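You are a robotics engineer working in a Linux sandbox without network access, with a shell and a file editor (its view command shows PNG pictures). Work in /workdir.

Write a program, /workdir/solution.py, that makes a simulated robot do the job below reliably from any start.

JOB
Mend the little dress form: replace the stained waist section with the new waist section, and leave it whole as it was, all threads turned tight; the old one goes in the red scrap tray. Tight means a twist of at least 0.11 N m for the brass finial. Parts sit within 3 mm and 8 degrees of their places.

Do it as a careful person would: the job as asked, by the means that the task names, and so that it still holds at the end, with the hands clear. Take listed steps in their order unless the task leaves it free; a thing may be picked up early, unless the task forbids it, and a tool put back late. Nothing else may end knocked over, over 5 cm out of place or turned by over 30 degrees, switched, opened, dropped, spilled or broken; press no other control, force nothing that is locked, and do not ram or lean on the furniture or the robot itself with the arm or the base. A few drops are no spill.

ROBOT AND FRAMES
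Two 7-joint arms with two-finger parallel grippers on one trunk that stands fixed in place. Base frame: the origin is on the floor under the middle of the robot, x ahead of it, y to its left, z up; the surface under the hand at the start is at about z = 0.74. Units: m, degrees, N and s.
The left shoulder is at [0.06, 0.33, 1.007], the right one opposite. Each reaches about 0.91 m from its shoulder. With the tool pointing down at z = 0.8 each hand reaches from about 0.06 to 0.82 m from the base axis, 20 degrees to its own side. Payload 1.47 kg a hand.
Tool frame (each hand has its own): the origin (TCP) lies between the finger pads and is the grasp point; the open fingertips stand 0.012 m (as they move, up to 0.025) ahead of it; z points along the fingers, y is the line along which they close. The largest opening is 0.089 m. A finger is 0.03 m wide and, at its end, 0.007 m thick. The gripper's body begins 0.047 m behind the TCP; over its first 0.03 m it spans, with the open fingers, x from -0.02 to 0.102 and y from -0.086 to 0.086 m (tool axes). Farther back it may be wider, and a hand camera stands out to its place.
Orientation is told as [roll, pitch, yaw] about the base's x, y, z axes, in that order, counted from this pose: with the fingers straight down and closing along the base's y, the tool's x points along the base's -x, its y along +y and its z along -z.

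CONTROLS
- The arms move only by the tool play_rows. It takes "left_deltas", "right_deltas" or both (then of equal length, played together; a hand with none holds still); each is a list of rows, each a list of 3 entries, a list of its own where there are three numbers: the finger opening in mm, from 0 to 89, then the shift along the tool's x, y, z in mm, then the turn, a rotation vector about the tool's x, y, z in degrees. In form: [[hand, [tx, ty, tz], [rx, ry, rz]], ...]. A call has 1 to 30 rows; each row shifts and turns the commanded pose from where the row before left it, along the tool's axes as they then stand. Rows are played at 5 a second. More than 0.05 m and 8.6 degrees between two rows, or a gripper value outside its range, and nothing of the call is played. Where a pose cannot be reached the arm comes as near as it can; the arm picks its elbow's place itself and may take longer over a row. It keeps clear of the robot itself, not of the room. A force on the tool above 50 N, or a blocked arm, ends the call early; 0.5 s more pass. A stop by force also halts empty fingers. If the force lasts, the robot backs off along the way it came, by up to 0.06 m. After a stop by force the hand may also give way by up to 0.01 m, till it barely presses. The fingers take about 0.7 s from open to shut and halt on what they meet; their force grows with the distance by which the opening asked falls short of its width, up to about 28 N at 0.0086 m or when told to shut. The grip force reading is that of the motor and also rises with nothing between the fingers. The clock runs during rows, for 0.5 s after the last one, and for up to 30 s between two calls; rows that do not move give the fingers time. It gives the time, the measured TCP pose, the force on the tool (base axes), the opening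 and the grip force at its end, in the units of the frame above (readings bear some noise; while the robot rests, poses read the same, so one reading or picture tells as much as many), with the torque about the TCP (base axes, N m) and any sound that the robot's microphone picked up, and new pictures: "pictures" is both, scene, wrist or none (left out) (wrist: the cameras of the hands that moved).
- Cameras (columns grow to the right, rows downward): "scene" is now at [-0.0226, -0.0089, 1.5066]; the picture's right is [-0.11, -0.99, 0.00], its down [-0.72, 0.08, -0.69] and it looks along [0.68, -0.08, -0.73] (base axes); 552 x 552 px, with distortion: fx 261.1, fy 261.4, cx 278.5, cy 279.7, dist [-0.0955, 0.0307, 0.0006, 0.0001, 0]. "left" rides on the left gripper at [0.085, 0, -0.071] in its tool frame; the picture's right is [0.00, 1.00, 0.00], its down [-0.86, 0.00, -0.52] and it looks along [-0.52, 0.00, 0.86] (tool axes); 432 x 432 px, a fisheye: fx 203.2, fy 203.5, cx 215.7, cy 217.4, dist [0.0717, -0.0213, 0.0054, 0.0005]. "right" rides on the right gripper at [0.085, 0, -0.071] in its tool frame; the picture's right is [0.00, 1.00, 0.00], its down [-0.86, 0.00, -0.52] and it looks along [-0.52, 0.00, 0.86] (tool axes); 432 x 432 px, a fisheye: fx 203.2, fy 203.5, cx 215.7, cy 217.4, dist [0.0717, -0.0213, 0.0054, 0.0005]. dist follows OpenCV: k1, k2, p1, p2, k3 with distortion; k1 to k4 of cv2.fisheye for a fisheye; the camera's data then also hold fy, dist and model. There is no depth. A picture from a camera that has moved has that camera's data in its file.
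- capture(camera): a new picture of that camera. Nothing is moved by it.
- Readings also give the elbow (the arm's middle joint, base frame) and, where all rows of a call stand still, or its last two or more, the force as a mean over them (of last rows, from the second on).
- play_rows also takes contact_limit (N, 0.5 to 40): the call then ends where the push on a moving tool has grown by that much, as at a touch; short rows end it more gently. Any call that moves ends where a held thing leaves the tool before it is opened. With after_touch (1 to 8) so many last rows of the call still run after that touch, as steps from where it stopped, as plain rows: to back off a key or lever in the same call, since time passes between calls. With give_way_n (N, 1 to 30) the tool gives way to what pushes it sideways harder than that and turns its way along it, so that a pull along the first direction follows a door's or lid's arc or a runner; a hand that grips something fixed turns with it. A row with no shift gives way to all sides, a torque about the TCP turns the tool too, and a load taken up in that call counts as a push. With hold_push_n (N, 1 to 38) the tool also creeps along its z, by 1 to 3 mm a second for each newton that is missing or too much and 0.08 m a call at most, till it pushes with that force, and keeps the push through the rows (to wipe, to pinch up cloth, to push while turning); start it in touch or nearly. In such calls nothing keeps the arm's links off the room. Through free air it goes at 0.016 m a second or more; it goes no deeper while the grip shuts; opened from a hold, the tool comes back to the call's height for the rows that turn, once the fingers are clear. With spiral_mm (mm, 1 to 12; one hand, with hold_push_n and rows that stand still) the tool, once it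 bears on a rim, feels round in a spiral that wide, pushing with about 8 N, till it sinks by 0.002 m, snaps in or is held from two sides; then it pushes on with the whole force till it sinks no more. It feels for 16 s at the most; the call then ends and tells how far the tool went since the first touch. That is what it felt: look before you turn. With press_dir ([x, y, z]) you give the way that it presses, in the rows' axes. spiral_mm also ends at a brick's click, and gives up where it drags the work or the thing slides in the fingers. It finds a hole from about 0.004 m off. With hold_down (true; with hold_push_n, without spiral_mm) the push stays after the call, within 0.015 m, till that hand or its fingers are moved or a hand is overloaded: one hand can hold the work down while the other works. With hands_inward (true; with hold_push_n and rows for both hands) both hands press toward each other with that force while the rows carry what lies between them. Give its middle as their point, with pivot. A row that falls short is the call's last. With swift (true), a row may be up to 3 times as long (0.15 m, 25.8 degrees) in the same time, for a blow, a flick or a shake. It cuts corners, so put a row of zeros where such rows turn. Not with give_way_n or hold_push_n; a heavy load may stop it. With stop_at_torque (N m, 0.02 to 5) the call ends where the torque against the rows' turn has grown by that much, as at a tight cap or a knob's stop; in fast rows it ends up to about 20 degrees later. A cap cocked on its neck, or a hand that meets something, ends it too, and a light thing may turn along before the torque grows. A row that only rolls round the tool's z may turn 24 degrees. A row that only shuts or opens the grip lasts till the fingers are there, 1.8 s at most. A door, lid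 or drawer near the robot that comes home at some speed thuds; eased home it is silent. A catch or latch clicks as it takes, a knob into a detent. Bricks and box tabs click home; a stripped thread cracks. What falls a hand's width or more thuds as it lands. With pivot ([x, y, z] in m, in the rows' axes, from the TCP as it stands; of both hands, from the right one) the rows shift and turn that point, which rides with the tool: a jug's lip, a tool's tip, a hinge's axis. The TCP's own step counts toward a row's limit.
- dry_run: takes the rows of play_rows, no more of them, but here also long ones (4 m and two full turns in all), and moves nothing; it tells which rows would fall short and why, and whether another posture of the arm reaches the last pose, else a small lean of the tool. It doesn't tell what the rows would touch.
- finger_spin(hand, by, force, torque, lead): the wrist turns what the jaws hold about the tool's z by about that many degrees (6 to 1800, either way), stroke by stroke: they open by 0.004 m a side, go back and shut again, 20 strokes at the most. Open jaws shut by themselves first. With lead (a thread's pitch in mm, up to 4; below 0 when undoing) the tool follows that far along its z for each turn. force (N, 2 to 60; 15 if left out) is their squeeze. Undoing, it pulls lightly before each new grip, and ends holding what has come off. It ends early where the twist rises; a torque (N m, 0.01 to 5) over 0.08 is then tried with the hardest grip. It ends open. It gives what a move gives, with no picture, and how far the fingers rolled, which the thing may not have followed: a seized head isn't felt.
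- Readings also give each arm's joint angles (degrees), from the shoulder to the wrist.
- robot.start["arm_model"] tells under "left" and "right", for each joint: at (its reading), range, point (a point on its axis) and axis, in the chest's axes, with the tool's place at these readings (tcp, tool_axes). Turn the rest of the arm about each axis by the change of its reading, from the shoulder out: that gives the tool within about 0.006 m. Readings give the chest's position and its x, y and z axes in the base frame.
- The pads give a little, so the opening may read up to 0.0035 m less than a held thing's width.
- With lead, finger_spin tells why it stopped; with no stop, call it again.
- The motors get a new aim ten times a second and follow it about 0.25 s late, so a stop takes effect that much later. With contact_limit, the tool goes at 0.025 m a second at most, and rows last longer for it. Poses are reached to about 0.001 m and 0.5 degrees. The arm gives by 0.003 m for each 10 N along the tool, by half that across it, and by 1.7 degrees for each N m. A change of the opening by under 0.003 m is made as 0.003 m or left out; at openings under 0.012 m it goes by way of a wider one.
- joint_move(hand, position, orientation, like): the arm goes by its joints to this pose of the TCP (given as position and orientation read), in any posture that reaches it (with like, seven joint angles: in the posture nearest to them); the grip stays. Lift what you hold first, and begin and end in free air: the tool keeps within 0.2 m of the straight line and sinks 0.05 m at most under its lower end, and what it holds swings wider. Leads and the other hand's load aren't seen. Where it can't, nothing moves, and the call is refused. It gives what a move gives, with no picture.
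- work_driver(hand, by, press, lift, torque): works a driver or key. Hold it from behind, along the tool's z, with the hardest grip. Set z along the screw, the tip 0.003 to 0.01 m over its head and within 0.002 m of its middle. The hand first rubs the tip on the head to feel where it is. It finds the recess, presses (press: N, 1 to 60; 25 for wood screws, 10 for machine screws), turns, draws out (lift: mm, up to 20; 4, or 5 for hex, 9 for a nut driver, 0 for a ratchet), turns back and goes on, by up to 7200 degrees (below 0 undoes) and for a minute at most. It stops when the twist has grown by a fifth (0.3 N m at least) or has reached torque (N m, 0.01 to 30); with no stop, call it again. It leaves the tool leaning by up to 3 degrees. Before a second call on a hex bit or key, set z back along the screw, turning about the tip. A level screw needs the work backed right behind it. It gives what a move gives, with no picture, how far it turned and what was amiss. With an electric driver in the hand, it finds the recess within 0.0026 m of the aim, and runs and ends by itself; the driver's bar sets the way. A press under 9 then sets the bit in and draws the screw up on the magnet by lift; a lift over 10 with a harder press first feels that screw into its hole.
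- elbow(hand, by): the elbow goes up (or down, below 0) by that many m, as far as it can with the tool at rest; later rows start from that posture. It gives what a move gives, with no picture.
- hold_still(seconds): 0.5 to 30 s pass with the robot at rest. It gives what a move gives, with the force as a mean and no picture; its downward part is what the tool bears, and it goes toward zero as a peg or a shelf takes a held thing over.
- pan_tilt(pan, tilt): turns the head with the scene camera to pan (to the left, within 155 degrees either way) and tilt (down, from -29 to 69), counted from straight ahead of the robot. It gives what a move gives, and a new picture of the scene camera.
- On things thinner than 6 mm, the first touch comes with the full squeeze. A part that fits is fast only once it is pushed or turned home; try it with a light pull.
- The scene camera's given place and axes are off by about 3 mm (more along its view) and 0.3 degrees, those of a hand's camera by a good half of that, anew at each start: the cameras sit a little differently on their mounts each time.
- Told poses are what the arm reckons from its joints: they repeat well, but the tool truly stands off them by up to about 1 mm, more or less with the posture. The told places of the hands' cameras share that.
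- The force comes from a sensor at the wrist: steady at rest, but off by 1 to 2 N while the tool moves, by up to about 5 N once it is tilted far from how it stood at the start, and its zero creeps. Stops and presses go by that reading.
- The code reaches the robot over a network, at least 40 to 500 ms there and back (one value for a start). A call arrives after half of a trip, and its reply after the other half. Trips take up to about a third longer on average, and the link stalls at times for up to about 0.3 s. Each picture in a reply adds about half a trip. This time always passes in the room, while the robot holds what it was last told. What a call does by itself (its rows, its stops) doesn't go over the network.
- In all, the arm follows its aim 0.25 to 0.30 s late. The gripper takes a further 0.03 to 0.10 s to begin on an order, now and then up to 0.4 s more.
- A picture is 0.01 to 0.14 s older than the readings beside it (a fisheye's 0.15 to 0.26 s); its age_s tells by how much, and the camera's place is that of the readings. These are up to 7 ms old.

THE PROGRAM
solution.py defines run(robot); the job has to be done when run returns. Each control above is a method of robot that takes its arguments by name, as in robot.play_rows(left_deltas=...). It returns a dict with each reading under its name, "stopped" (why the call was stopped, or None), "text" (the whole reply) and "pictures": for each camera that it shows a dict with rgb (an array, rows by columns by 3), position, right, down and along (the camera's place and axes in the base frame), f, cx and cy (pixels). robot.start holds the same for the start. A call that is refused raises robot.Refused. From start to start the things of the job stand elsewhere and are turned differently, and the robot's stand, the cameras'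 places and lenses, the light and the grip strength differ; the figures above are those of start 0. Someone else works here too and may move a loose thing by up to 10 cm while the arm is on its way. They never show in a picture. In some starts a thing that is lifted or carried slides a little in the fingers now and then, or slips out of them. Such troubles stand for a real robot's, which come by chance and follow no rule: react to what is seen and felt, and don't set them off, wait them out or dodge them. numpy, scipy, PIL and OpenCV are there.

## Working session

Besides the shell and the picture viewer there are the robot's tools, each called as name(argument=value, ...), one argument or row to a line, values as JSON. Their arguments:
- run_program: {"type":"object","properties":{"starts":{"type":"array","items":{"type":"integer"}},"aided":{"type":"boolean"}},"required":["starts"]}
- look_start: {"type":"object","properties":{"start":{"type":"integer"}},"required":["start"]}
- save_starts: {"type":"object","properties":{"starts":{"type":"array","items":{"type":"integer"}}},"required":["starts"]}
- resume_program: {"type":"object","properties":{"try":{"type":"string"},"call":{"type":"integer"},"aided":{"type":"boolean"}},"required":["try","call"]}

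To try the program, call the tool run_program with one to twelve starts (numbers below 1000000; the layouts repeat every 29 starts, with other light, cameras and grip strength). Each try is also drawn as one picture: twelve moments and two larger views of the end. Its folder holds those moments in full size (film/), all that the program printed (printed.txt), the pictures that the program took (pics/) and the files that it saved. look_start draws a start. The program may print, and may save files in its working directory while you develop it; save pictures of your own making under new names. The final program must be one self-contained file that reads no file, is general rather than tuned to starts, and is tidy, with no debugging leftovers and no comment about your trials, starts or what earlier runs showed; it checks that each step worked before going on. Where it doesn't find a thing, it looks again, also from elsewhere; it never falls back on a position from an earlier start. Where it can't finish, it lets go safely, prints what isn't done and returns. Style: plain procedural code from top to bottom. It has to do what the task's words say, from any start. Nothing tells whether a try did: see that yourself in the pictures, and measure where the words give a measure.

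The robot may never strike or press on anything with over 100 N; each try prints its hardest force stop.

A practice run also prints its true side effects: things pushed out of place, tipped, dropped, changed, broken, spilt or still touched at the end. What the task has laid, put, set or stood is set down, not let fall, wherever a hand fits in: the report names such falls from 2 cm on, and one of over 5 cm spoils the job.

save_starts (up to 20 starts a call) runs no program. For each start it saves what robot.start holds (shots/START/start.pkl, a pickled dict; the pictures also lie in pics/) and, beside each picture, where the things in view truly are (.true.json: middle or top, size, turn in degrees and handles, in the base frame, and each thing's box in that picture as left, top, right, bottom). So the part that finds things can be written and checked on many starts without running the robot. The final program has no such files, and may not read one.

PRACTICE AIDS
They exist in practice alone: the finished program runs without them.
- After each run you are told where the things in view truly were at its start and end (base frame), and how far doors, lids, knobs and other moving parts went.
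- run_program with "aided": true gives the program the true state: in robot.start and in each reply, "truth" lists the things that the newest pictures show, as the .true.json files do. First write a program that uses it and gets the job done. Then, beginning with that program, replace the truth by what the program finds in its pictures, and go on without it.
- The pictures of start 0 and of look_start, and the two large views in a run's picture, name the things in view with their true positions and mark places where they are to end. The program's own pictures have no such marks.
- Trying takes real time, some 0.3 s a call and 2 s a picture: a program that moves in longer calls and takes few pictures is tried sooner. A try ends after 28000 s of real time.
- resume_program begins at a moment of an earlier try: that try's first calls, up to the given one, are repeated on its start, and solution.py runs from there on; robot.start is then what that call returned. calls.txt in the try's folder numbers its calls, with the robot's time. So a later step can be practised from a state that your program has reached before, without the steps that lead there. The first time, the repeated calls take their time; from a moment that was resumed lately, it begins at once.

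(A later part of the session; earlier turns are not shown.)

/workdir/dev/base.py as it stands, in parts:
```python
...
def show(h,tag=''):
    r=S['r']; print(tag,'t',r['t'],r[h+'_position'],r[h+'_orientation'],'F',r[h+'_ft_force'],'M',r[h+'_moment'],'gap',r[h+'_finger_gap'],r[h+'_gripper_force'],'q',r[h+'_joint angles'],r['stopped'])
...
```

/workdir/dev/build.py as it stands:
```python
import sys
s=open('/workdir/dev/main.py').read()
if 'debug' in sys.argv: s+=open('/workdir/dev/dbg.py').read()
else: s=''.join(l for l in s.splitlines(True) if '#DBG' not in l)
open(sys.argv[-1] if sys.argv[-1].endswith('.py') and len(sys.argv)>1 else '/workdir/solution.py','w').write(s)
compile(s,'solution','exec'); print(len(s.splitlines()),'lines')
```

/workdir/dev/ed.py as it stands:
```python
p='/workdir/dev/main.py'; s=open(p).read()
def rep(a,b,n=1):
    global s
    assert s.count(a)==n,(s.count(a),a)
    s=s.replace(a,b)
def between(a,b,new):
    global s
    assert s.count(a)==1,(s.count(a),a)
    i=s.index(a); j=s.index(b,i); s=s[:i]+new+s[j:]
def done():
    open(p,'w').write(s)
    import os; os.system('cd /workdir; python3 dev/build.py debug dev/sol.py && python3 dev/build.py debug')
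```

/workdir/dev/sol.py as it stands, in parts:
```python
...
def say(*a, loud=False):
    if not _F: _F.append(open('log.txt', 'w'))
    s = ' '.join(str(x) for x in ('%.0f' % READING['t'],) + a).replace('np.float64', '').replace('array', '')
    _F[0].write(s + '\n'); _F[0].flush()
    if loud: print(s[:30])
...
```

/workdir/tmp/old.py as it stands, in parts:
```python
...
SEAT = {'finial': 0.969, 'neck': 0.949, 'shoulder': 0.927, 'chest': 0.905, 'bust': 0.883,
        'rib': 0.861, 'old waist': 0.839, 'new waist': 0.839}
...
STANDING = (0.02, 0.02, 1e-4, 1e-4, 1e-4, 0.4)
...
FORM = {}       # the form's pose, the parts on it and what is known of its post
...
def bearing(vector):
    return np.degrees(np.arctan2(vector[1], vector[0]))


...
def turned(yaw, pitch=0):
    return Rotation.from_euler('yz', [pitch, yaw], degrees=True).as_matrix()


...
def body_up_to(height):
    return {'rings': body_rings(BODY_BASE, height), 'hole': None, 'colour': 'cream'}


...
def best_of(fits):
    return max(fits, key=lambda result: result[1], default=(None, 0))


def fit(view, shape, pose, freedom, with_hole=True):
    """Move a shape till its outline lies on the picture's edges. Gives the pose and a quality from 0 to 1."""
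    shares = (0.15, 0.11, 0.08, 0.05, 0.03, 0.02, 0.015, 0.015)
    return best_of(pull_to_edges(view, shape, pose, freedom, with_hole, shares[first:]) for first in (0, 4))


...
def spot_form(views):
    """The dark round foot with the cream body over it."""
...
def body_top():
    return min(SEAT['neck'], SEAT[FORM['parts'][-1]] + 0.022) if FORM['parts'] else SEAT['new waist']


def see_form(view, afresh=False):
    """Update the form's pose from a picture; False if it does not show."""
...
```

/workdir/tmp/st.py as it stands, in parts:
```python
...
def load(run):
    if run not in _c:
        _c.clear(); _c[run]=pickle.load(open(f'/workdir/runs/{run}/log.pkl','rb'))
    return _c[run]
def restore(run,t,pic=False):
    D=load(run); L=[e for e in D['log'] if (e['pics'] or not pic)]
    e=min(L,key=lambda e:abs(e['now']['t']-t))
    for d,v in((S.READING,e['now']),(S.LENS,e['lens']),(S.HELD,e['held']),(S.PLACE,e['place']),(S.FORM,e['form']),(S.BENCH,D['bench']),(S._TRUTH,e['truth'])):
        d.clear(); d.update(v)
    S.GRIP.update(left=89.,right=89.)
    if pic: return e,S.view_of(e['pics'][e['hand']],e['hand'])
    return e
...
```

View /workdir/tmp/v.png

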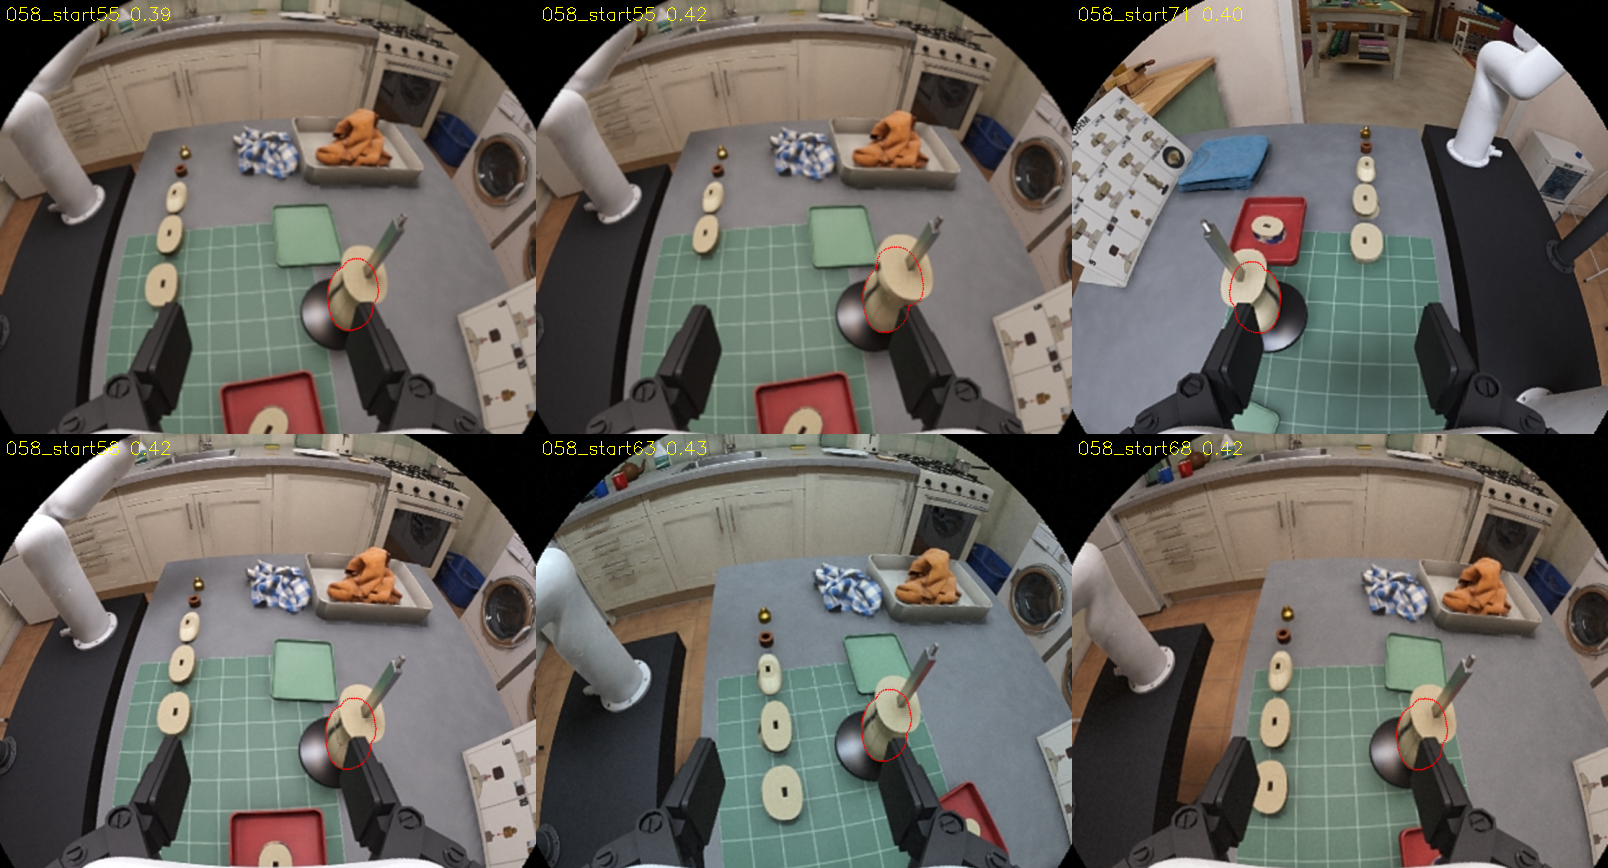

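```bash
cd /workdir/dev; cat > p11.py <<'E'
import ed; from ed import *
between("def see_form(view, afresh=False):","    say('form', pose[0]",'''def see_form(view, afresh=False):
    """Update the form's pose from a picture, in which it may have one more section on; False if it does not show."""
    shapes = [body_up_to(top) for top in {body_top(), min(body_top() + 0.022, SEAT['neck'])}]
    pose, quality = best_of(fit(view, shape, FORM['pose'], STANDING) for shape in shapes)
    if afresh or quality < 0.6:
        centres = [centre for centre in (pose[0], spot_form([view])) if centre is not None]
        yaws = bearing(FORM['pose'][1][:, 0]) + (np.arange(0, 360, 30) if afresh else np.array([-25, 0, 25]))
        pose, quality = best_of(fit(view, shape, (centre, turned(yaw)), STANDING)
                                for shape in shapes for centre in centres for yaw in yaws)
''')
done()
E
python3 p11.py; cd ../tmp; cat > t3.py <<'E'
from st import *
import old as O
S.say=lambda *a,**k:None
for run in sys.argv[1:]:
    D=load(run); L=D['log']; out=[]
    for e,nx in zip(L[1:],L[2:]):
        if e['pics'] and not np.allclose(nx['form']['pose'][0],e['form']['pose'][0],atol=1e-7) and e['now']['t']>100:
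            _,v=restore(run,e['now']['t'],True)
            tops=sorted({S.body_top(),min(S.body_top()+0.022,S.SEAT['neck'])})
            f=[S.fit(v,S.body_up_to(t),S.FORM['pose'],S.STANDING) for t in tops]
            if len(f)>1: out.append('%d%s %.2f/%.2f'%(e['now']['t'],'h' if S.HELD else '',f[0][1],f[1][1]))
    print(run,out)
E
python3 t3.py 058_start55 058_start71 058_start65
```

```text
1482 lines
1482 lines
058_start55 ['221h 0.63/0.52', '237 0.84/0.66', '250h 0.66/0.36', '265 0.92/0.60', '278h 0.69/0.34', '294 0.92/0.46', '309h 0.63/0.27', '325 0.90/0.49', '343h 0.65/0.40', '415h 0.66/0.41', '434 0.46/0.73', '446h 0.65/0.28', '472 0.66/0.82', '480 0.42/0.75', '495h 0.68/0.32', '512 0.42/0.78', '527h 0.68/0.37', '541 0.51/0.78', '556h 0.72/0.50', '571 0.51/0.77']
058_start71 ['218h 0.73/0.49', '236 0.90/0.73', '252h 0.70/0.38', '268 0.95/0.59', '284h 0.69/0.31', '300 0.94/0.44', '319h 0.63/0.28', '333 0.91/0.50', '351h 0.66/0.41', '413h 0.65/0.40', '443 0.48/0.72', '453 0.79/0.42', '486h 0.65/0.28', '507 0.40/0.73', '523h 0.71/0.32', '543 0.45/0.81', '560h 0.74/0.38', '585 0.52/0.77', '603h 0.72/0.47', '620 0.53/0.76']
058_start65 ['250h 0.59/0.44', '269 0.85/0.66', '284h 0.65/0.37', '300 0.86/0.57', '316h 0.59/0.31', '332 0.86/0.47', '351h 0.66/0.30', '366 0.89/0.49', '385h 0.68/0.42', '418h 0.64/0.39', '447 0.49/0.74', '462h 0.68/0.31', '482 0.45/0.77', '497h 0.69/0.33', '525 0.50/0.76', '540h 0.71/0.39', '579 0.51/0.75', '595h 0.68/0.52', '623 0.50/0.73']
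```

```bash
cd /workdir; cp dev/main.py dev/main_059.py; python3 dev/build.py debug
```

```text
1482 lines
```

run_program(
  starts=[62,2043,2051,2058,2059,2066,2070,2075,2054,2069,2041,2045],
)

```text
start 62: the program ran to its end; ended at 916 s after 515 calls; force stops 0; side effects: none; picture: runs/063_start62/film.png
truly, at the start (base frame, m): dress form foot middle [0.618, 0.129, 0.86], turned -100.0 degrees; seat section middle [0.62, 0.128, 0.806], turned -100.0 degrees; hip section middle [0.62, 0.128, 0.828], turned -100.0 degrees; new waist section middle [0.567, 0.309, 0.755], turned -89.0 degrees; rib section middle [0.615, 0.129, 0.872], turned -100.0 degrees; bust section middle [0.613, 0.129, 0.894], turned -100.0 degrees; chest section middle [0.614, 0.129, 0.916], turned -100.0 degrees; shoulder section middle [0.618, 0.128, 0.938], turned -100.0 degrees; neck block middle [0.618, 0.129, 0.959], turned -100.0 degrees; brass finial middle [0.618, 0.129, 0.986], turned -100.0 degrees; stained waist section middle [0.618, 0.129, 0.85], turned -100.0 degrees; red scrap tray top [0.56, -0.048, 0.744], turned -79.0 degrees
truly, at the end (base frame, m): dress form foot middle [0.618, 0.129, 0.86], turned -100.0 degrees; seat section middle [0.62, 0.129, 0.806], turned -101.0 degrees; hip section middle [0.62, 0.129, 0.828], turned -101.0 degrees; new waist section middle [0.618, 0.129, 0.85], turned -100.0 degrees; rib section middle [0.615, 0.13, 0.872], turned -100.0 degrees; bust section middle [0.614, 0.13, 0.894], turned -100.0 degrees; chest section middle [0.614, 0.13, 0.916], turned -101.0 degrees; shoulder section middle [0.618, 0.129, 0.938], turned -100.0 degrees; neck block middle [0.618, 0.129, 0.959], turned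 -98.0 degrees; brass finial middle [0.618, 0.129, 0.986], turned -93.0 degrees; stained waist section middle [0.556, -0.047, 0.755], turned -124.0 degrees; red scrap tray top [0.56, -0.048, 0.744], turned -79.0 degrees
The dress form is mended; its finial bore a twist of 0.35 N m.

start 2043: the program ran to its end; ended at 826 s after 489 calls; force stops 0; side effects: none; picture: runs/063_start2043/film.png
truly, at the start (base frame, m): dress form foot middle [0.499, 0.154, 0.86], turned -87.0 degrees; seat section middle [0.502, 0.154, 0.806], turned -87.0 degrees; hip section middle [0.502, 0.154, 0.828], turned -87.0 degrees; new waist section middle [0.538, 0.352, 0.755], turned -106.0 degrees; rib section middle [0.497, 0.153, 0.872], turned -87.0 degrees; bust section middle [0.495, 0.153, 0.894], turned -87.0 degrees; chest section middle [0.496, 0.153, 0.916], turned -87.0 degrees; shoulder section middle [0.5, 0.153, 0.938], turned -87.0 degrees; neck block middle [0.499, 0.153, 0.959], turned -87.0 degrees; brass finial middle [0.499, 0.154, 0.986], turned -87.0 degrees; stained waist section middle [0.5, 0.154, 0.85], turned -87.0 degrees; red scrap tray top [0.534, -0.012, 0.744], turned -89.0 degrees
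truly, at the end (base frame, m): dress form foot middle [0.5, 0.154, 0.86], turned -87.0 degrees; seat section middle [0.502, 0.153, 0.806], turned -87.0 degrees; hip section middle [0.502, 0.153, 0.828], turned -87.0 degrees; new waist section middle [0.5, 0.153, 0.85], turned -85.0 degrees; rib section middle [0.497, 0.154, 0.872], turned -87.0 degrees; bust section middle [0.495, 0.153, 0.894], turned -87.0 degrees; chest section middle [0.496, 0.153, 0.916], turned -87.0 degrees; shoulder section middle [0.5, 0.154, 0.938], turned -86.0 degrees; neck block middle [0.5, 0.154, 0.959], turned -74.0 degrees; brass finial middle [0.5, 0.154, 0.986], turned -83.0 degrees; stained waist section middle [0.537, -0.01, 0.755], turned -16.0 degrees; red scrap tray top [0.534, -0.013, 0.744], turned -89.0 degrees
The dress form is mended; its finial bore a twist of 0.30 N m.

start 2051: the program ran to its end; ended at 824 s after 494 calls; force stops 0; side effects: none; picture: runs/063_start2051/film.png
truly, at the start (base frame, m): dress form foot middle [0.515, 0.076, 0.86], turned -74.0 degrees; seat section middle [0.517, 0.077, 0.806], turned -74.0 degrees; hip section middle [0.517, 0.077, 0.828], turned -74.0 degrees; new waist section middle [0.533, 0.246, 0.755], turned -92.0 degrees; rib section middle [0.512, 0.075, 0.872], turned -74.0 degrees; bust section middle [0.51, 0.075, 0.894], turned -74.0 degrees; chest section middle [0.511, 0.075, 0.916], turned -74.0 degrees; shoulder section middle [0.515, 0.076, 0.938], turned -74.0 degrees; neck block middle [0.515, 0.076, 0.959], turned -74.0 degrees; brass finial middle [0.515, 0.076, 0.986], turned -74.0 degrees; stained waist section middle [0.515, 0.076, 0.85], turned -74.0 degrees; red scrap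 tray top [0.484, -0.113, 0.744], turned -77.0 degrees; red scrap tray middle [0.484, -0.113, 0.752], turned -77.0 degrees
truly, at the end (base frame, m): dress form foot middle [0.514, 0.077, 0.86], turned -71.0 degrees; seat section middle [0.516, 0.077, 0.806], turned -72.0 degrees; hip section middle [0.516, 0.077, 0.828], turned -72.0 degrees; new waist section middle [0.515, 0.077, 0.85], turned -72.0 degrees; rib section middle [0.512, 0.076, 0.872], turned -72.0 degrees; bust section middle [0.51, 0.075, 0.894], turned -71.0 degrees; chest section middle [0.511, 0.076, 0.916], turned -71.0 degrees; shoulder section middle [0.515, 0.077, 0.938], turned -71.0 degrees; neck block middle [0.515, 0.077, 0.959], turned -64.0 degrees; brass finial middle [0.514, 0.077, 0.986], turned -67.0 degrees; stained waist section middle [0.487, -0.109, 0.755], turned -16.0 degrees; red scrap tray top [0.485, -0.113, 0.744], turned -77.0 degrees
The dress form is mended; its finial bore a twist of 0.24 N m.

start 2058: the program ran to its end; ended at 817 s after 513 calls; force stops 0; side effects: none; picture: runs/063_start2058/film.png
truly, at the start (base frame, m): dress form foot middle [0.576, 0.02, 0.86], turned -98.0 degrees; seat section middle [0.578, 0.02, 0.806], turned -98.0 degrees; hip section middle [0.578, 0.02, 0.828], turned -98.0 degrees; new waist section middle [0.602, 0.198, 0.755], turned -101.0 degrees; rib section middle [0.573, 0.021, 0.872], turned -98.0 degrees; bust section middle [0.571, 0.021, 0.894], turned -98.0 degrees; chest section middle [0.572, 0.021, 0.916], turned -98.0 degrees; shoulder section middle [0.576, 0.02, 0.938], turned -98.0 degrees; neck block middle [0.576, 0.02, 0.959], turned -98.0 degrees; brass finial middle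 [0.576, 0.02, 0.986], turned -98.0 degrees; stained waist section middle [0.576, 0.02, 0.85], turned -98.0 degrees; red scrap tray top [0.541, -0.151, 0.744], turned -87.0 degrees
truly, at the end (base frame, m): dress form foot middle [0.576, 0.02, 0.86], turned -97.0 degrees; seat section middle [0.578, 0.02, 0.806], turned -97.0 degrees; hip section middle [0.578, 0.02, 0.828], turned -97.0 degrees; new waist section middle [0.576, 0.021, 0.85], turned -99.0 degrees; rib section middle [0.573, 0.02, 0.872], turned -99.0 degrees; bust section middle [0.571, 0.021, 0.894], turned -98.0 degrees; chest section middle [0.572, 0.021, 0.916], turned -98.0 degrees; shoulder section middle [0.576, 0.02, 0.938], turned -97.0 degrees; neck block middle [0.576, 0.02, 0.959], turned -96.0 degrees; brass finial middle [0.576, 0.02, 0.986], turned -69.0 degrees; stained waist section middle [0.537, -0.149, 0.755], turned -138.0 degrees; red scrap tray top [0.542, -0.151, 0.744], turned -87.0 degrees
595 SLIP finial r[0.3708 0.436
595 RECOVER finial [0.3708 0.4
The dress form is mended; its finial bore a twist of 0.28 N m.

start 2059: the program ran to its end; ended at 881 s after 515 calls; force stops 0; side effects: none; picture: runs/063_start2059/film.png
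truly, at the start (base frame, m): dress form foot middle [0.585, 0.008, 0.86], turned -95.0 degrees; seat section middle [0.588, 0.008, 0.806], turned -95.0 degrees; hip section middle [0.588, 0.008, 0.828], turned -95.0 degrees; new waist section middle [0.553, 0.171, 0.755], turned -96.0 degrees; rib section middle [0.583, 0.008, 0.872], turned -95.0 degrees; bust section middle [0.581, 0.008, 0.894], turned -95.0 degrees; chest section middle [0.582, 0.008, 0.916], turned -95.0 degrees; shoulder section middle [0.586, 0.008, 0.938], turned -95.0 degrees; neck block middle [0.586, 0.008, 0.959], turned -95.0 degrees; brass finial middle [0.585, 0.008, 0.986], turned -95.0 degrees; stained waist section middle [0.586, 0.008, 0.85], turned -95.0 degrees; red scrap tray top [0.483, -0.154, 0.744], turned -91.0 degrees
truly, at the end (base frame, m): dress form foot middle [0.586, 0.003, 0.86], turned -101.0 degrees; seat section middle [0.588, 0.003, 0.806], turned -101.0 degrees; hip section middle [0.588, 0.003, 0.828], turned -101.0 degrees; new waist section middle [0.587, 0.003, 0.85], turned -102.0 degrees; rib section middle [0.583, 0.003, 0.872], turned -99.0 degrees; bust section middle [0.582, 0.004, 0.894], turned -100.0 degrees; chest section middle [0.583, 0.004, 0.916], turned -102.0 degrees; shoulder section middle [0.587, 0.003, 0.938], turned -100.0 degrees; neck block middle [0.587, 0.003, 0.959], turned -101.0 degrees; brass finial middle [0.586, 0.003, 0.986], turned -93.0 degrees; stained waist section middle [0.48, -0.156, 0.755], turned -94.0 degrees; red scrap tray top [0.483, -0.154, 0.744], turned -91.0 degrees
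850 SHORT (([0.5871, 0.0034, 1
The dress form is mended; its finial bore a twist of 0.27 N m.

start 2066: the program ran to its end; ended at 855 s after 483 calls; force stops 0; side effects: none; picture: runs/063_start2066/film.png
truly, at the start (base frame, m): dress form foot middle [0.664, 0.09, 0.86], turned -104.0 degrees; seat section middle [0.666, 0.089, 0.806], turned -105.0 degrees; hip section middle [0.666, 0.089, 0.828], turned -105.0 degrees; new waist section middle [0.53, 0.262, 0.755], turned -84.0 degrees; rib section middle [0.661, 0.091, 0.872], turned -105.0 degrees; bust section middle [0.659, 0.091, 0.894], turned -105.0 degrees; chest section middle [0.66, 0.091, 0.916], turned -105.0 degrees; shoulder section middle [0.664, 0.09, 0.938], turned -105.0 degrees; neck block middle [0.664, 0.09, 0.959], turned -105.0 degrees; brass finial middle [0.664, 0.09, 0.986], turned -104.0 degrees; stained waist section middle [0.664, 0.09, 0.85], turned -105.0 degrees; red scrap tray top [0.572, -0.099, 0.744], turned -75.0 degrees
truly, at the end (base frame, m): dress form foot middle [0.664, 0.09, 0.86], turned -105.0 degrees; seat section middle [0.667, 0.09, 0.806], turned -105.0 degrees; hip section middle [0.667, 0.09, 0.828], turned -105.0 degrees; new waist section middle [0.664, 0.09, 0.85], turned -105.0 degrees; rib section middle [0.661, 0.091, 0.872], turned -105.0 degrees; bust section middle [0.66, 0.091, 0.894], turned -105.0 degrees; chest section middle [0.661, 0.091, 0.916], turned -105.0 degrees; shoulder section middle [0.665, 0.09, 0.938], turned -108.0 degrees; neck block middle [0.664, 0.09, 0.959], turned -105.0 degrees; brass finial middle [0.664, 0.09, 0.986], turned -102.0 degrees; stained waist section middle [0.568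, -0.101, 0.755], turned -124.0 degrees; red scrap tray top [0.573, -0.099, 0.744], turned -75.0 degrees
The dress form is mended; its finial bore a twist of 0.29 N m.

start 2070: the program ran to its end; ended at 1192 s after 710 calls; force stops 0; side effects: none; picture: runs/063_start2070/film.png
truly, at the start (base frame, m): dress form foot middle [0.665, -0.023, 0.86], turned -74.0 degrees; seat section middle [0.668, -0.022, 0.806], turned -74.0 degrees; hip section middle [0.667, -0.022, 0.828], turned -74.0 degrees; new waist section middle [0.58, 0.143, 0.755], turned -86.0 degrees; rib section middle [0.663, -0.024, 0.872], turned -74.0 degrees; bust section middle [0.661, -0.024, 0.894], turned -74.0 degrees; chest section middle [0.662, -0.024, 0.916], turned -74.0 degrees; shoulder section middle [0.666, -0.023, 0.938], turned -74.0 degrees; neck block middle [0.665, -0.023, 0.959], turned -74.0 degrees; brass finial middle [0.665, -0.023, 0.986], turned -74.0 degrees; stained waist section middle [0.666, -0.023, 0.85], turned -74.0 degrees; red scrap tray top [0.486, -0.202, 0.744], turned -109.0 degrees; red scrap tray middle [0.486, -0.202, 0.752], turned -109.0 degrees; green spares tray middle [0.579, 0.143, 0.746], turned -86.0 degrees
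truly, at the end (base frame, m): dress form foot middle [0.663, -0.021, 0.86], turned -71.0 degrees; seat section middle [0.665, -0.021, 0.806], turned -71.0 degrees; hip section middle [0.665, -0.021, 0.828], turned -71.0 degrees; new waist section middle [0.663, -0.022, 0.85], turned -70.0 degrees; rib section middle [0.66, -0.023, 0.872], turned -70.0 degrees; bust section middle [0.658, -0.023, 0.894], turned -70.0 degrees; chest section middle [0.659, -0.023, 0.916], turned -70.0 degrees; shoulder section middle [0.663, -0.021, 0.938], turned -70.0 degrees; neck block middle [0.664, -0.021, 0.959], turned -70.0 degrees; brass finial middle [0.663, -0.021, 0.986], turned -17.0 degrees; stained waist section middle [0.489, -0.204, 0.755], turned -45.0 degrees; red scrap tray top [0.486, -0.203, 0.744], turned -109.0 degrees
276 BINDS l[ 0.663  -0.013   1
302 EASE
354 BINDS l[ 0.6633 -0.0132  1
380 EASE
The dress form is mended; its finial bore a twist of 0.28 N m.

start 2075: the program ran to its end; ended at 966 s after 528 calls; force stops 0; side effects: none; picture: runs/063_start2075/film.png
truly, at the start (base frame, m): dress form foot middle [0.637, 0.109, 0.86], turned -89.0 degrees; seat section middle [0.64, 0.109, 0.806], turned -89.0 degrees; hip section middle [0.64, 0.109, 0.828], turned -89.0 degrees; new waist section middle [0.538, 0.271, 0.755], turned -86.0 degrees; rib section middle [0.635, 0.109, 0.872], turned -89.0 degrees; bust section middle [0.633, 0.109, 0.894], turned -89.0 degrees; chest section middle [0.634, 0.109, 0.916], turned -89.0 degrees; shoulder section middle [0.638, 0.109, 0.938], turned -89.0 degrees; neck block middle [0.637, 0.109, 0.959], turned -89.0 degrees; brass finial middle [0.637, 0.109, 0.986], turned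 -89.0 degrees; stained waist section middle [0.638, 0.109, 0.85], turned -89.0 degrees; red scrap tray top [0.549, -0.049, 0.744], turned -93.0 degrees; red scrap tray middle [0.549, -0.049, 0.752], turned -93.0 degrees
truly, at the end (base frame, m): dress form foot middle [0.636, 0.109, 0.86], turned -92.0 degrees; seat section middle [0.639, 0.108, 0.806], turned -92.0 degrees; hip section middle [0.639, 0.108, 0.828], turned -92.0 degrees; new waist section middle [0.637, 0.109, 0.85], turned -92.0 degrees; rib section middle [0.634, 0.109, 0.872], turned -91.0 degrees; bust section middle [0.632, 0.108, 0.894], turned -92.0 degrees; chest section middle [0.633, 0.109, 0.916], turned -92.0 degrees; shoulder section middle [0.637, 0.109, 0.938], turned -92.0 degrees; neck block middle [0.637, 0.109, 0.959], turned -92.0 degrees; brass finial middle [0.636, 0.109, 0.986], turned -89.0 degrees; stained waist section middle [0.551, -0.048, 0.755], turned -45.0 degrees; red scrap tray top [0.55, -0.049, 0.744], turned -93.0 degrees
560 SLIP chest l[0.441  0.0361
560 RECOVER chest [0.441  0.03
The dress form is mended; its finial bore a twist of 0.27 N m.

start 2054: the program ran to its end; ended at 858 s after 510 calls; force stops 0; side effects: none; picture: runs/063_start2054/film.png
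truly, at the start (base frame, m): dress form foot middle [0.6, 0.116, 0.86], turned -112.0 degrees; seat section middle [0.603, 0.115, 0.806], turned -112.0 degrees; hip section middle [0.602, 0.115, 0.828], turned -112.0 degrees; new waist section middle [0.659, 0.31, 0.755], turned -94.0 degrees; rib section middle [0.598, 0.117, 0.872], turned -112.0 degrees; bust section middle [0.596, 0.117, 0.894], turned -112.0 degrees; chest section middle [0.597, 0.117, 0.916], turned -112.0 degrees; shoulder section middle [0.601, 0.115, 0.938], turned -112.0 degrees; neck block middle [0.6, 0.116, 0.959], turned -112.0 degrees; brass finial middle [0.6, 0.116, 0.986], turned -112.0 degrees; stained waist section middle [0.601, 0.116, 0.85], turned -112.0 degrees; red scrap tray top [0.662, -0.062, 0.744], turned -89.0 degrees
truly, at the end (base frame, m): dress form foot middle [0.601, 0.116, 0.86], turned -112.0 degrees; seat section middle [0.603, 0.115, 0.806], turned -113.0 degrees; hip section middle [0.603, 0.115, 0.828], turned -113.0 degrees; new waist section middle [0.601, 0.116, 0.85], turned -113.0 degrees; rib section middle [0.598, 0.117, 0.872], turned -113.0 degrees; bust section middle [0.597, 0.118, 0.894], turned -112.0 degrees; chest section middle [0.598, 0.118, 0.916], turned -113.0 degrees; shoulder section middle [0.602, 0.116, 0.938], turned -113.0 degrees; neck block middle [0.602, 0.116, 0.959], turned -111.0 degrees; brass finial middle [0.601, 0.116, 0.986], turned -109.0 degrees; stained waist section middle [0.664, -0.063, 0.755], turned -139.0 degrees; red scrap tray top [0.663, -0.061, 0.744], turned -89.0 degrees
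The dress form is mended; its finial bore a twist of 0.27 N m.

start 2069: the program ran to its end; ended at 791 s after 524 calls; force stops 0; side effects: none; picture: runs/063_start2069/film.png
truly, at the start (base frame, m): dress form foot middle [0.584, 0.136, 0.86], turned -94.0 degrees; seat section middle [0.587, 0.135, 0.806], turned -94.0 degrees; hip section middle [0.586, 0.135, 0.828], turned -94.0 degrees; new waist section middle [0.633, 0.311, 0.755], turned -100.0 degrees; rib section middle [0.581, 0.136, 0.872], turned -94.0 degrees; bust section middle [0.579, 0.136, 0.894], turned -94.0 degrees; chest section middle [0.581, 0.136, 0.916], turned -94.0 degrees; shoulder section middle [0.585, 0.135, 0.938], turned -94.0 degrees; neck block middle [0.584, 0.135, 0.959], turned -94.0 degrees; brass finial middle [0.584, 0.136, 0.986], turned -94.0 degrees; stained waist section middle [0.584, 0.136, 0.85], turned -94.0 degrees; red scrap tray top [0.623, -0.056, 0.744], turned -88.0 degrees
truly, at the end (base frame, m): dress form foot middle [0.585, 0.132, 0.86], turned -100.0 degrees; seat section middle [0.587, 0.131, 0.806], turned -100.0 degrees; hip section middle [0.587, 0.131, 0.828], turned -100.0 degrees; new waist section middle [0.585, 0.132, 0.85], turned -99.0 degrees; rib section middle [0.582, 0.132, 0.872], turned -98.0 degrees; bust section middle [0.58, 0.133, 0.894], turned -99.0 degrees; chest section middle [0.581, 0.132, 0.916], turned -100.0 degrees; shoulder section middle [0.585, 0.132, 0.938], turned -98.0 degrees; neck block middle [0.585, 0.132, 0.959], turned -97.0 degrees; brass finial middle [0.585, 0.132, 0.986], turned -94.0 degrees; stained waist section middle [0.625, -0.059, 0.755], turned -109.0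 degrees; red scrap tray top [0.624, -0.056, 0.744], turned -88.0 degrees
The dress form is mended; its finial bore a twist of 0.22 N m.

start 2041: the program ran to its end; ended at 1097 s after 623 calls; force stops 0; side effects: none; picture: runs/063_start2041/film.png
truly, at the start (base frame, m): dress form foot middle [0.665, -0.023, 0.86], turned -74.0 degrees; seat section middle [0.668, -0.022, 0.806], turned -74.0 degrees; hip section middle [0.667, -0.022, 0.828], turned -74.0 degrees; new waist section middle [0.58, 0.143, 0.755], turned -86.0 degrees; rib section middle [0.663, -0.024, 0.872], turned -74.0 degrees; bust section middle [0.661, -0.024, 0.894], turned -74.0 degrees; chest section middle [0.662, -0.024, 0.916], turned -74.0 degrees; shoulder section middle [0.666, -0.023, 0.938], turned -74.0 degrees; neck block middle [0.665, -0.023, 0.959], turned -74.0 degrees; brass finial middle [0.665, -0.023, 0.986], turned -74.0 degrees; stained waist section middle [0.666, -0.023, 0.85], turned -74.0 degrees; red scrap tray top [0.486, -0.202, 0.744], turned -109.0 degrees; red scrap tray middle [0.486, -0.202, 0.752], turned -109.0 degrees
truly, at the end (base frame, m): dress form foot middle [0.669, -0.023, 0.86], turned -79.0 degrees; seat section middle [0.672, -0.022, 0.806], turned -78.0 degrees; hip section middle [0.672, -0.022, 0.828], turned -78.0 degrees; new waist section middle [0.67, -0.022, 0.85], turned -78.0 degrees; rib section middle [0.667, -0.023, 0.872], turned -79.0 degrees; bust section middle [0.665, -0.023, 0.894], turned -79.0 degrees; chest section middle [0.666, -0.023, 0.916], turned -80.0 degrees; shoulder section middle [0.67, -0.022, 0.938], turned -79.0 degrees; neck block middle [0.669, -0.022, 0.959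], turned -80.0 degrees; brass finial middle [0.669, -0.023, 0.986], turned -29.0 degrees; stained waist section middle [0.49, -0.204, 0.755], turned -46.0 degrees; red scrap tray top [0.486, -0.203, 0.744], turned -109.0 degrees
The dress form is mended; its finial bore a twist of 0.26 N m.

start 2045: the program ran to its end; ended at 1090 s after 621 calls; force stops 0; side effects: none; picture: runs/063_start2045/film.png
truly, at the start (base frame, m): dress form foot middle [0.72, 0.172, 0.86], turned -112.0 degrees; seat section middle [0.722, 0.171, 0.806], turned -112.0 degrees; hip section middle [0.722, 0.171, 0.828], turned -112.0 degrees; new waist section middle [0.589, 0.337, 0.755], turned -90.0 degrees; rib section middle [0.717, 0.173, 0.872], turned -112.0 degrees; bust section middle [0.716, 0.174, 0.894], turned -112.0 degrees; chest section middle [0.717, 0.173, 0.916], turned -112.0 degrees; shoulder section middle [0.721, 0.172, 0.938], turned -112.0 degrees; neck block middle [0.72, 0.172, 0.959], turned -112.0 degrees; brass finial middle [0.72, 0.172, 0.986], turned -112.0 degrees; stained waist section middle [0.72, 0.172, 0.85], turned -112.0 degrees; red scrap tray top [0.525, 0.049, 0.744], turned -108.0 degrees; red scrap tray middle [0.525, 0.049, 0.752], turned -108.0 degrees
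truly, at the end (base frame, m): dress form foot middle [0.719, 0.172, 0.86], turned -111.0 degrees; seat section middle [0.721, 0.171, 0.806], turned -111.0 degrees; hip section middle [0.721, 0.171, 0.828], turned -111.0 degrees; new waist section middle [0.72, 0.172, 0.85], turned -110.0 degrees; rib section middle [0.717, 0.172, 0.872], turned -111.0 degrees; bust section middle [0.715, 0.174, 0.894], turned -112.0 degrees; chest section middle [0.716, 0.173, 0.916], turned -111.0 degrees; shoulder section middle [0.72, 0.171, 0.938], turned -111.0 degrees; neck block middle [0.72, 0.171, 0.959], turned -110.0 degrees; brass finial middle [0.719, 0.172, 0.986], turned -61.0 degrees; stained waist section middle [0.521, 0.051, 0.755], turned -108.0 degrees; red scrap tray top [0.526, 0.05, 0.744], turned -108.0 degrees
The dress form is mended; its finial bore a twist of 0.23 N m.
```

```bash
cd /workdir; awk '$1>=215 && $1<=440' runs/063_start2070/log.txt | grep -v " form \| finial \[" | cut -c1-200; echo; for s in 2059 2069 2041; do echo == $s; grep " form " runs/063_start$s/log.txt | awk '{printf "%s:%s,%s/%s ", $1,$3,$4,$(NF-1)}' | tr -d '[' | cut -c1-1100; echo; grep "screw\|tighten" runs/063_start$s/log.txt | tail -4 | cut -c1-220; done
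```

```text
216 unscrew 1652 False r[ 0.6656 -0.0233  1.005 ] 82/20 F[2.0, -2.2, 1.4] M[-0.01, -0.09, 0.04] g28.0 
227 unscrew 1762 False r[ 0.6655 -0.023   1.006 ] 82/20 F[2.0, -1.9, 2.1] M[0.02, -0.08, 0.05] g28.0 
239 unscrew 1873 False r[ 0.6654 -0.0225  1.0061] 82/20 F[2.7, 0.2, 0.0] M[0.03, -0.03, 0.04] g28.0 
240 pull False r[ 0.666  -0.0226  1.0059] 82/20 F[0.0, -1.7, 0.0] M[-0.02, -0.12, 0.06] g28.0
251 unscrew 1983 False r[ 0.6653 -0.0236  1.0067] 82/20 F[1.2, -3.4, 0.7] M[-0.09, -0.07, 0.04] g28.0 
252 pull True r[ 0.6648 -0.0229  1.0067] 82/20 F[1.1, -2.4, -2.4] M[-0.05, -0.18, 0.02] g28.0
255 ---- finial row
275 grip finial l[ 0.6633 -0.0131  1.0015] -72/60 F[-2.0, 0.0, -0.6] M[-0.08, -0.01, -0.08] g27.6
276 BINDS l[ 0.663  -0.013   1.0014] -72/60 F[-1.8, -0.7, -0.5] M[0.04, 0.09, -0.06] g27.6
302 centre [ 0.6651 -0.0218  0.0007  0.0002] 
302 EASE
318 unscrew 2160 False r[ 0.6656 -0.0223  1.0071] 82/20 F[-0.3, -2.1, 0.1] M[-0.07, -0.11, 0.07] g28.0 
319 pull False r[ 0.6656 -0.0223  1.0071] 82/20 F[0.0, -1.3, 0.0] M[0.0, -0.02, 0.05] g28.0
332 unscrew 2160 False r[ 0.6655 -0.0225  1.0074] 82/20 F[1.4, -0.8, 2.9] M[-0.04, -0.12, 0.04] g28.0 
333 pull True r[ 0.6655 -0.0223  1.0074] 82/20 F[2.4, -0.5, 0.1] M[0.03, -0.16, 0.05] g28.0
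353 grip finial l[ 0.6635 -0.0132  1.0018] -73/60 F[-2.0, -1.0, -0.9] M[-0.07, -0.04, -0.04] g27.2
354 BINDS l[ 0.6633 -0.0132  1.0018] -73/60 F[-0.8, -1.2, -0.9] M[0.01, 0.02, -0.07] g27.2
380 centre [ 0.6654 -0.022   0.0006  0.0002] 
380 EASE
395 unscrew 2160 False r[ 0.6656 -0.0225  1.0071] 82/20 F[0.6, -2.6, 0.1] M[0.0, 0.05, 0.07] g28.0 
396 pull False r[ 0.6658 -0.0222  1.0071] 82/20 F[-0.9, -2.3, 0.0] M[0.01, 0.03, 0.05] g28.0
409 unscrew 2160 False r[ 0.6651 -0.023   1.007 ] 82/20 F[1.8, -1.8, 1.6] M[-0.03, -0.01, 0.05] g27.6 
410 pull True r[ 0.6646 -0.0228  1.0085] 82/21 F[1.7, -1.4, -1.1] M[0.02, -0.05, 0.05] g27.6
432 grip finial l[ 0.6636 -0.0125  1.002 ] -73/60 F[-1.3, -1.2, -1.0] M[-0.1, -0.05, -0.02] g26.8
436 held finial moved [ 0.5 -0.   0. ] lean 6.5 q0.89 
436 lens shift [0.0009 0.     0.    ]

== 2059
6:0.5867,0.0086/-96.5 9:0.5867,0.0086/-96.7 23:0.5847,0.0084/-93.8 154:0.5818,0.0093/-94.5 183:0.5842,0.0094/-94.6 195:0.5839,0.0095/-93.8 212:0.5843,0.0091/-94.6 225:0.584,0.0091/-93.9 241:0.5842,0.0088/-94.8 257:0.5842,0.0097/-94.1 274:0.5845,0.0095/-94.0 287:0.5844,0.0098/-93.6 302:0.5847,0.0095/-93.9 319:0.5838,0.0103/-92.8 334:0.5842,0.0101/-94.0 352:0.5847,0.0101/-93.5 422:0.5848,0.0112/-93.2 453:0.5846,0.0102/-92.3 466:0.5853,0.0113/-91.5 491:0.5845,0.0102/-91.4 505:0.5849,0.0103/-91.7 531:0.5852,0.0103/-91.5 545:0.5853,0.0107/-91.3 590:0.5846,0.0079/-94.9 606:0.5848,0.0085/-94.9 630:0.585,0.0084/-93.1 648:0.5848,0.0086/-92.8 665:0.5851,0.0083/-93.5 683:0.5843,0.0075/-93.6 695:0.5849,0.0086/-93.0 705:0.5853,0.0074/-92.6 852:0.5853,0.0048/-97.3 

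811 screw 0.5 True l[0.5867 0.0071 0.9972] -152/-0 F[2.4, -0.2, 0.5] M[-0.05, 0.02, -0.05] g27.5 
823 screw -0.2 True l[0.5863 0.0064 0.9974] -151/0 F[1.7, -1.3, 0.4] M[-0.14, -0.1, 0.01] g28.0 
832 screw -0.2 False l[0.5863 0.0059 0.9987] 86/0 F[0.5, -2.0, 0.3] M[0.01, -0.02, -0.09] g27.5 
847 tighten [-0.03  0.1   0.11  0.16  0.22  0.27] l[0.5871 0.0034 0.9975] -21/0 F[-0.4, 0.6, 4.7] M[-0.06, 0.07, 0.21] g27.2
== 2069
6:0.584,0.135/-93.7 23:0.5838,0.1346/-94.1 147:0.5826,0.1369/-94.6 173:0.5832,0.1366/-94.2 184:0.5825,0.1369/-93.6 201:0.5828,0.137/-94.6 215:0.5823,0.1368/-93.5 231:0.583,0.1369/-94.1 246:0.5825,0.1378/-92.6 260:0.5829,0.1372/-94.5 274:0.5824,0.1374/-93.2 287:0.583,0.1375/-94.3 303:0.5831,0.1382/-92.3 316:0.5826,0.1377/-93.8 333:0.5831,0.1378/-93.1 399:0.5836,0.1384/-92.9 427:0.5834,0.1383/-92.3 439:0.5833,0.1381/-92.0 468:0.5826,0.1364/-92.4 480:0.5829,0.1369/-93.0 497:0.5828,0.1376/-93.0 509:0.5824,0.1376/-93.1 525:0.5831,0.1373/-92.3 538:0.5833,0.1376/-92.1 552:0.5832,0.1379/-91.3 568:0.5832,0.1371/-91.9 581:0.5829,0.1374/-92.5 597:0.5829,0.1374/-92.4 609:0.5833,0.1376/-92.1 618:0.5841,0.1351/-92.1 761:0.5844,0.1309/-98.6 763:0.5844,0.1312/-98.4 

714 screw 0.6 True l[0.585  0.136  0.9977] -140/0 F[0.9, 0.7, 0.3] M[-0.07, 0.14, -0.03] g27.6 
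731 screw -0.1 True l[0.5844 0.1333 0.9972] -140/-0 F[3.5, -0.2, 0.3] M[0.0, 0.08, 0.02] g27.2 
739 screw -0.1 False l[0.5844 0.1349 0.9992] 92/-0 F[0.6, 0.0, 1.4] M[-0.04, 0.02, -0.09] g28.0 
756 tighten [0.   0.13 0.16 0.11 0.06 0.06 0.2  0.22] l[0.5862 0.1313 0.9968] -22/1 F[1.7, -0.8, 4.5] M[-0.04, 0.19, 0.22] g27.2
== 2041
7:,0.6651/-74.6 10:,0.6653/-74.4 32:,0.6654/-73.6 297:,0.6655/-72.1 329:,0.6667/-72.3 342:,0.6677/-73.0 358:,0.6667/-72.2 372:,0.6675/-73.2 389:,0.6667/-72.5 404:,0.667/-72.5 419:,0.6665/-72.0 434:,0.6674/-72.6 448:,0.6668/-72.4 465:,0.6677/-73.3 479:,0.667/-72.5 498:,0.6685/-72.7 556:,0.6685/-72.8 584:,0.6685/-73.0 599:,0.6684/-73.4 627:,0.6683/-73.3 642:,0.668/-73.6 668:,0.6666/-73.6 684:,0.668/-74.0 700:,0.6681/-74.0 716:,0.6681/-74.5 752:,0.6676/-74.1 768:,0.6675/-73.9 781:,0.6685/-73.3 799:,0.6677/-73.7 817:,0.668/-73.4 828:,0.6658/-73.9 1073:,0.6697/-79.0 

1028 screw 0.2 True r[ 0.6655 -0.023   1.0025] -28/20 F[-1.7, 2.0, 0.0] M[0.21, -0.08, 0.06] g27.8 
1040 screw -0.1 True r[ 0.665  -0.0227  1.0025] -28/20 F[-1.9, 1.6, -0.1] M[0.18, -0.09, 0.09] g27.8 
1050 screw -0.3 False r[ 0.6662 -0.0232  1.0009] -1/20 F[-1.1, 0.7, 0.1] M[0.01, -0.16, 0.01] g27.8 
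1068 tighten [-0.01  0.11  0.15  0.21  0.26] r[ 0.6669 -0.0243  1.0016] 44/20 F[-0.2, -0.6, 4.5] M[0.24, -0.15, 0.23] g27.4
```

```bash
cd /workdir; grep -n "neck" runs/063_start2043/log.txt | cut -c1-200; grep "unscrew\|pull" runs/063_start2043/log.txt | cut -c1-160; tail -22 runs/063_start2059/log.txt | cut -c1-220
```

```text
31:172 ---- neck row
33:183 top neck [0.4984 0.1545 0.9525] yaw -90 up 1.00 q0.79 
34:186 grip neck l[0.4973 0.1641 0.9751] -86/60 F[0.4, 1.4, 1.1] M[0.03, 0.04, -0.07] g28.9
35:193 held neck moved [-0.8  1.6  0. ] lean 0.7 q0.89 
37:201 down neck 3.9 l[ 0.3483 -0.3065  0.7666] -90/60 F[0.6, 1.1, 1.3] M[0.03, 0.02, -0.05] g28.5
38:205 follow neck [ 0.3484 -0.3148  0.7435] yaw -92 up 1.00 q0.86 
158:578 ---- neck post
159:584 take neck left (([ 0.3484, -0.3049,  0.7665]), (-90.0), 60) None
160:585 follow neck [ 0.3485 -0.3145  0.7407] yaw -85 up 1.00 q0.87 
161:589 follow neck [ 0.3482 -0.3138  0.7413] yaw -84 up 1.00 q0.78 
162:591 grip neck l[ 0.348  -0.3048  0.7655] -90/60 F[0.5, 1.1, 1.5] M[0.06, 0.07, -0.08] g28.5
164:598 held neck moved [-0.2  0.9  0. ] lean 1.2 q0.87 
165:600 held neck moved [-0.8  2.9  0. ] lean 6.1 q0.70 
166:601 above neck  l[0.4984 0.1602 1.0107] -86/60 F[0.3, 0.8, 0.9] M[0.08, 0.05, -0.05] g28.1
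167:604 slide neck -0.5 l[0.4985 0.1602 0.974 ] -87/60 F[0.1, 0.7, 0.8] M[0.04, 0.05, -0.05] g28.1
169:610 on post neck {0.949: (0.76), 0.967: (0.29), 0.981: (0.13)}
55 unscrew 240 False l[0.4997 0.1532 0.9993] 98/-0 F[-1.5, -1.9, 0.1] M[-0.01, 0.06, 0.0] g27.7 
64 unscrew 480 False l[0.4993 0.1522 0.9988] 98/0 F[-2.7, -0.1, 0.4] M[0.07, 0.01, 0.0] g27.7 
73 unscrew 720 False l[0.4994 0.1528 0.999 ] 98/0 F[-2.8, -0.1, 0.9] M[0.04, 0.03, -0.01] g27.7 
83 unscrew 960 False l[0.4992 0.1527 1.0004] 98/-0 F[0.1, -2.7, 0.1] M[0.01, -0.03, 0.02] g27.7 
92 unscrew 1201 False l[0.499  0.1527 1.    ] 98/-0 F[0.5, -2.1, -0.2] M[-0.02, -0.2, 0.03] g27.7 
102 unscrew 1441 False l[0.4991 0.1535 1.0009] 98/0 F[-0.6, 2.0, 0.7] M[0.04, -0.02, 0.03] g27.7 
110 unscrew 1681 False l[0.4989 0.1528 1.002 ] 98/0 F[0.2, -0.7, 0.2] M[0.03, 0.01, -0.01] g27.7 
120 unscrew 1921 False l[0.4991 0.1533 1.0027] 98/0 F[0.3, -0.6, -0.1] M[0.06, 0.0, 0.01] g27.7 
122 pull False l[0.4991 0.1533 1.0027] 98/-0 F[-0.2, -0.2, -0.5] M[0.03, 0.0, 0.03] g27.7
133 unscrew 2160 False l[0.499  0.153  1.0033] 98/-0 F[0.2, -0.6, -0.8] M[0.04, 0.01, 0.01] g27.7 
134 pull True l[0.4989 0.1531 1.0058] 98/-0 F[0.4, -0.2, -0.6] M[0.03, 0.05, 0.0] g27.7
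716 centre [ 0.5863  0.0068  0.0001 -0.0002] 
724 screw 5.1 True l[0.5856 0.007  1.0016] -151/0 F[1.0, -0.7, 0.9] M[0.05, 0.13, -0.02] g27.5 
735 screw 4.5 True l[0.586  0.007  1.0009] -152/0 F[-0.6, -1.1, 0.5] M[-0.01, -0.03, -0.06] g27.5 
744 screw 3.8 True l[0.5864 0.0073 0.9999] -152/-0 F[-3.2, 0.4, 0.5] M[0.01, 0.03, -0.02] g28.0 
754 screw 3.1 True l[0.5859 0.007  0.9999] -151/-0 F[-1.0, -0.5, 0.6] M[-0.01, -0.06, -0.06] g27.5 
766 screw 2.5 True l[0.5865 0.0068 0.9987] -151/-0 F[0.1, 2.6, 0.5] M[-0.13, -0.08, -0.02] g27.5 
782 screw 1.8 True l[0.5867 0.0074 0.9984] -152/0 F[-1.0, 1.6, 0.2] M[-0.02, -0.04, -0.07] g28.0 
798 screw 1.1 True l[0.5874 0.0069 0.9976] -151/-0 F[1.9, 1.1, 0.3] M[0.03, -0.05, -0.03] g27.5 
811 screw 0.5 True l[0.5867 0.0071 0.9972] -152/-0 F[2.4, -0.2, 0.5] M[-0.05, 0.02, -0.05] g27.5 
823 screw -0.2 True l[0.5863 0.0064 0.9974] -151/0 F[1.7, -1.3, 0.4] M[-0.14, -0.1, 0.01] g28.0 
832    TEXT stopped in row 2 (left hand): the torque grew by the amount asked; the commanded pose is now the measured one []
832 screw -0.2 False l[0.5863 0.0059 0.9987] 86/0 F[0.5, -2.0, 0.3] M[0.01, -0.02, -0.09] g27.5 
847 tighten [-0.03  0.1   0.11  0.16  0.22  0.27] l[0.5871 0.0034 0.9975] -21/0 F[-0.4, 0.6, 4.7] M[-0.06, 0.07, 0.21] g27.2
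850 SHORT (([0.5871, 0.0034, 1.05  ]), (-20.600000000000023), (0.0)) l[0.5877 0.0043 1.0393] -21/0 F[-0.4, 0.1, 0.4] M[-0.01, -0.02, -0.05] g60.5
852 form [0.5853 0.0048 0.795 ] -97.3 q0.56 
852 finial [0.5863 0.0038 0.9683] q0.85 
856 finial [0.5862 0.0037 0.9675] q0.88 
859 finial [0.5868 0.004  0.9677] q0.86 
863 finial [0.5868 0.0034 0.9681] q0.81 
863 centre [ 0.5866  0.0037 -0.0003 -0.0002] 
876 tray check [ 0.4769 -0.1576  0.7423] yaw -92 up 1.00 q0.81 
881 END
```

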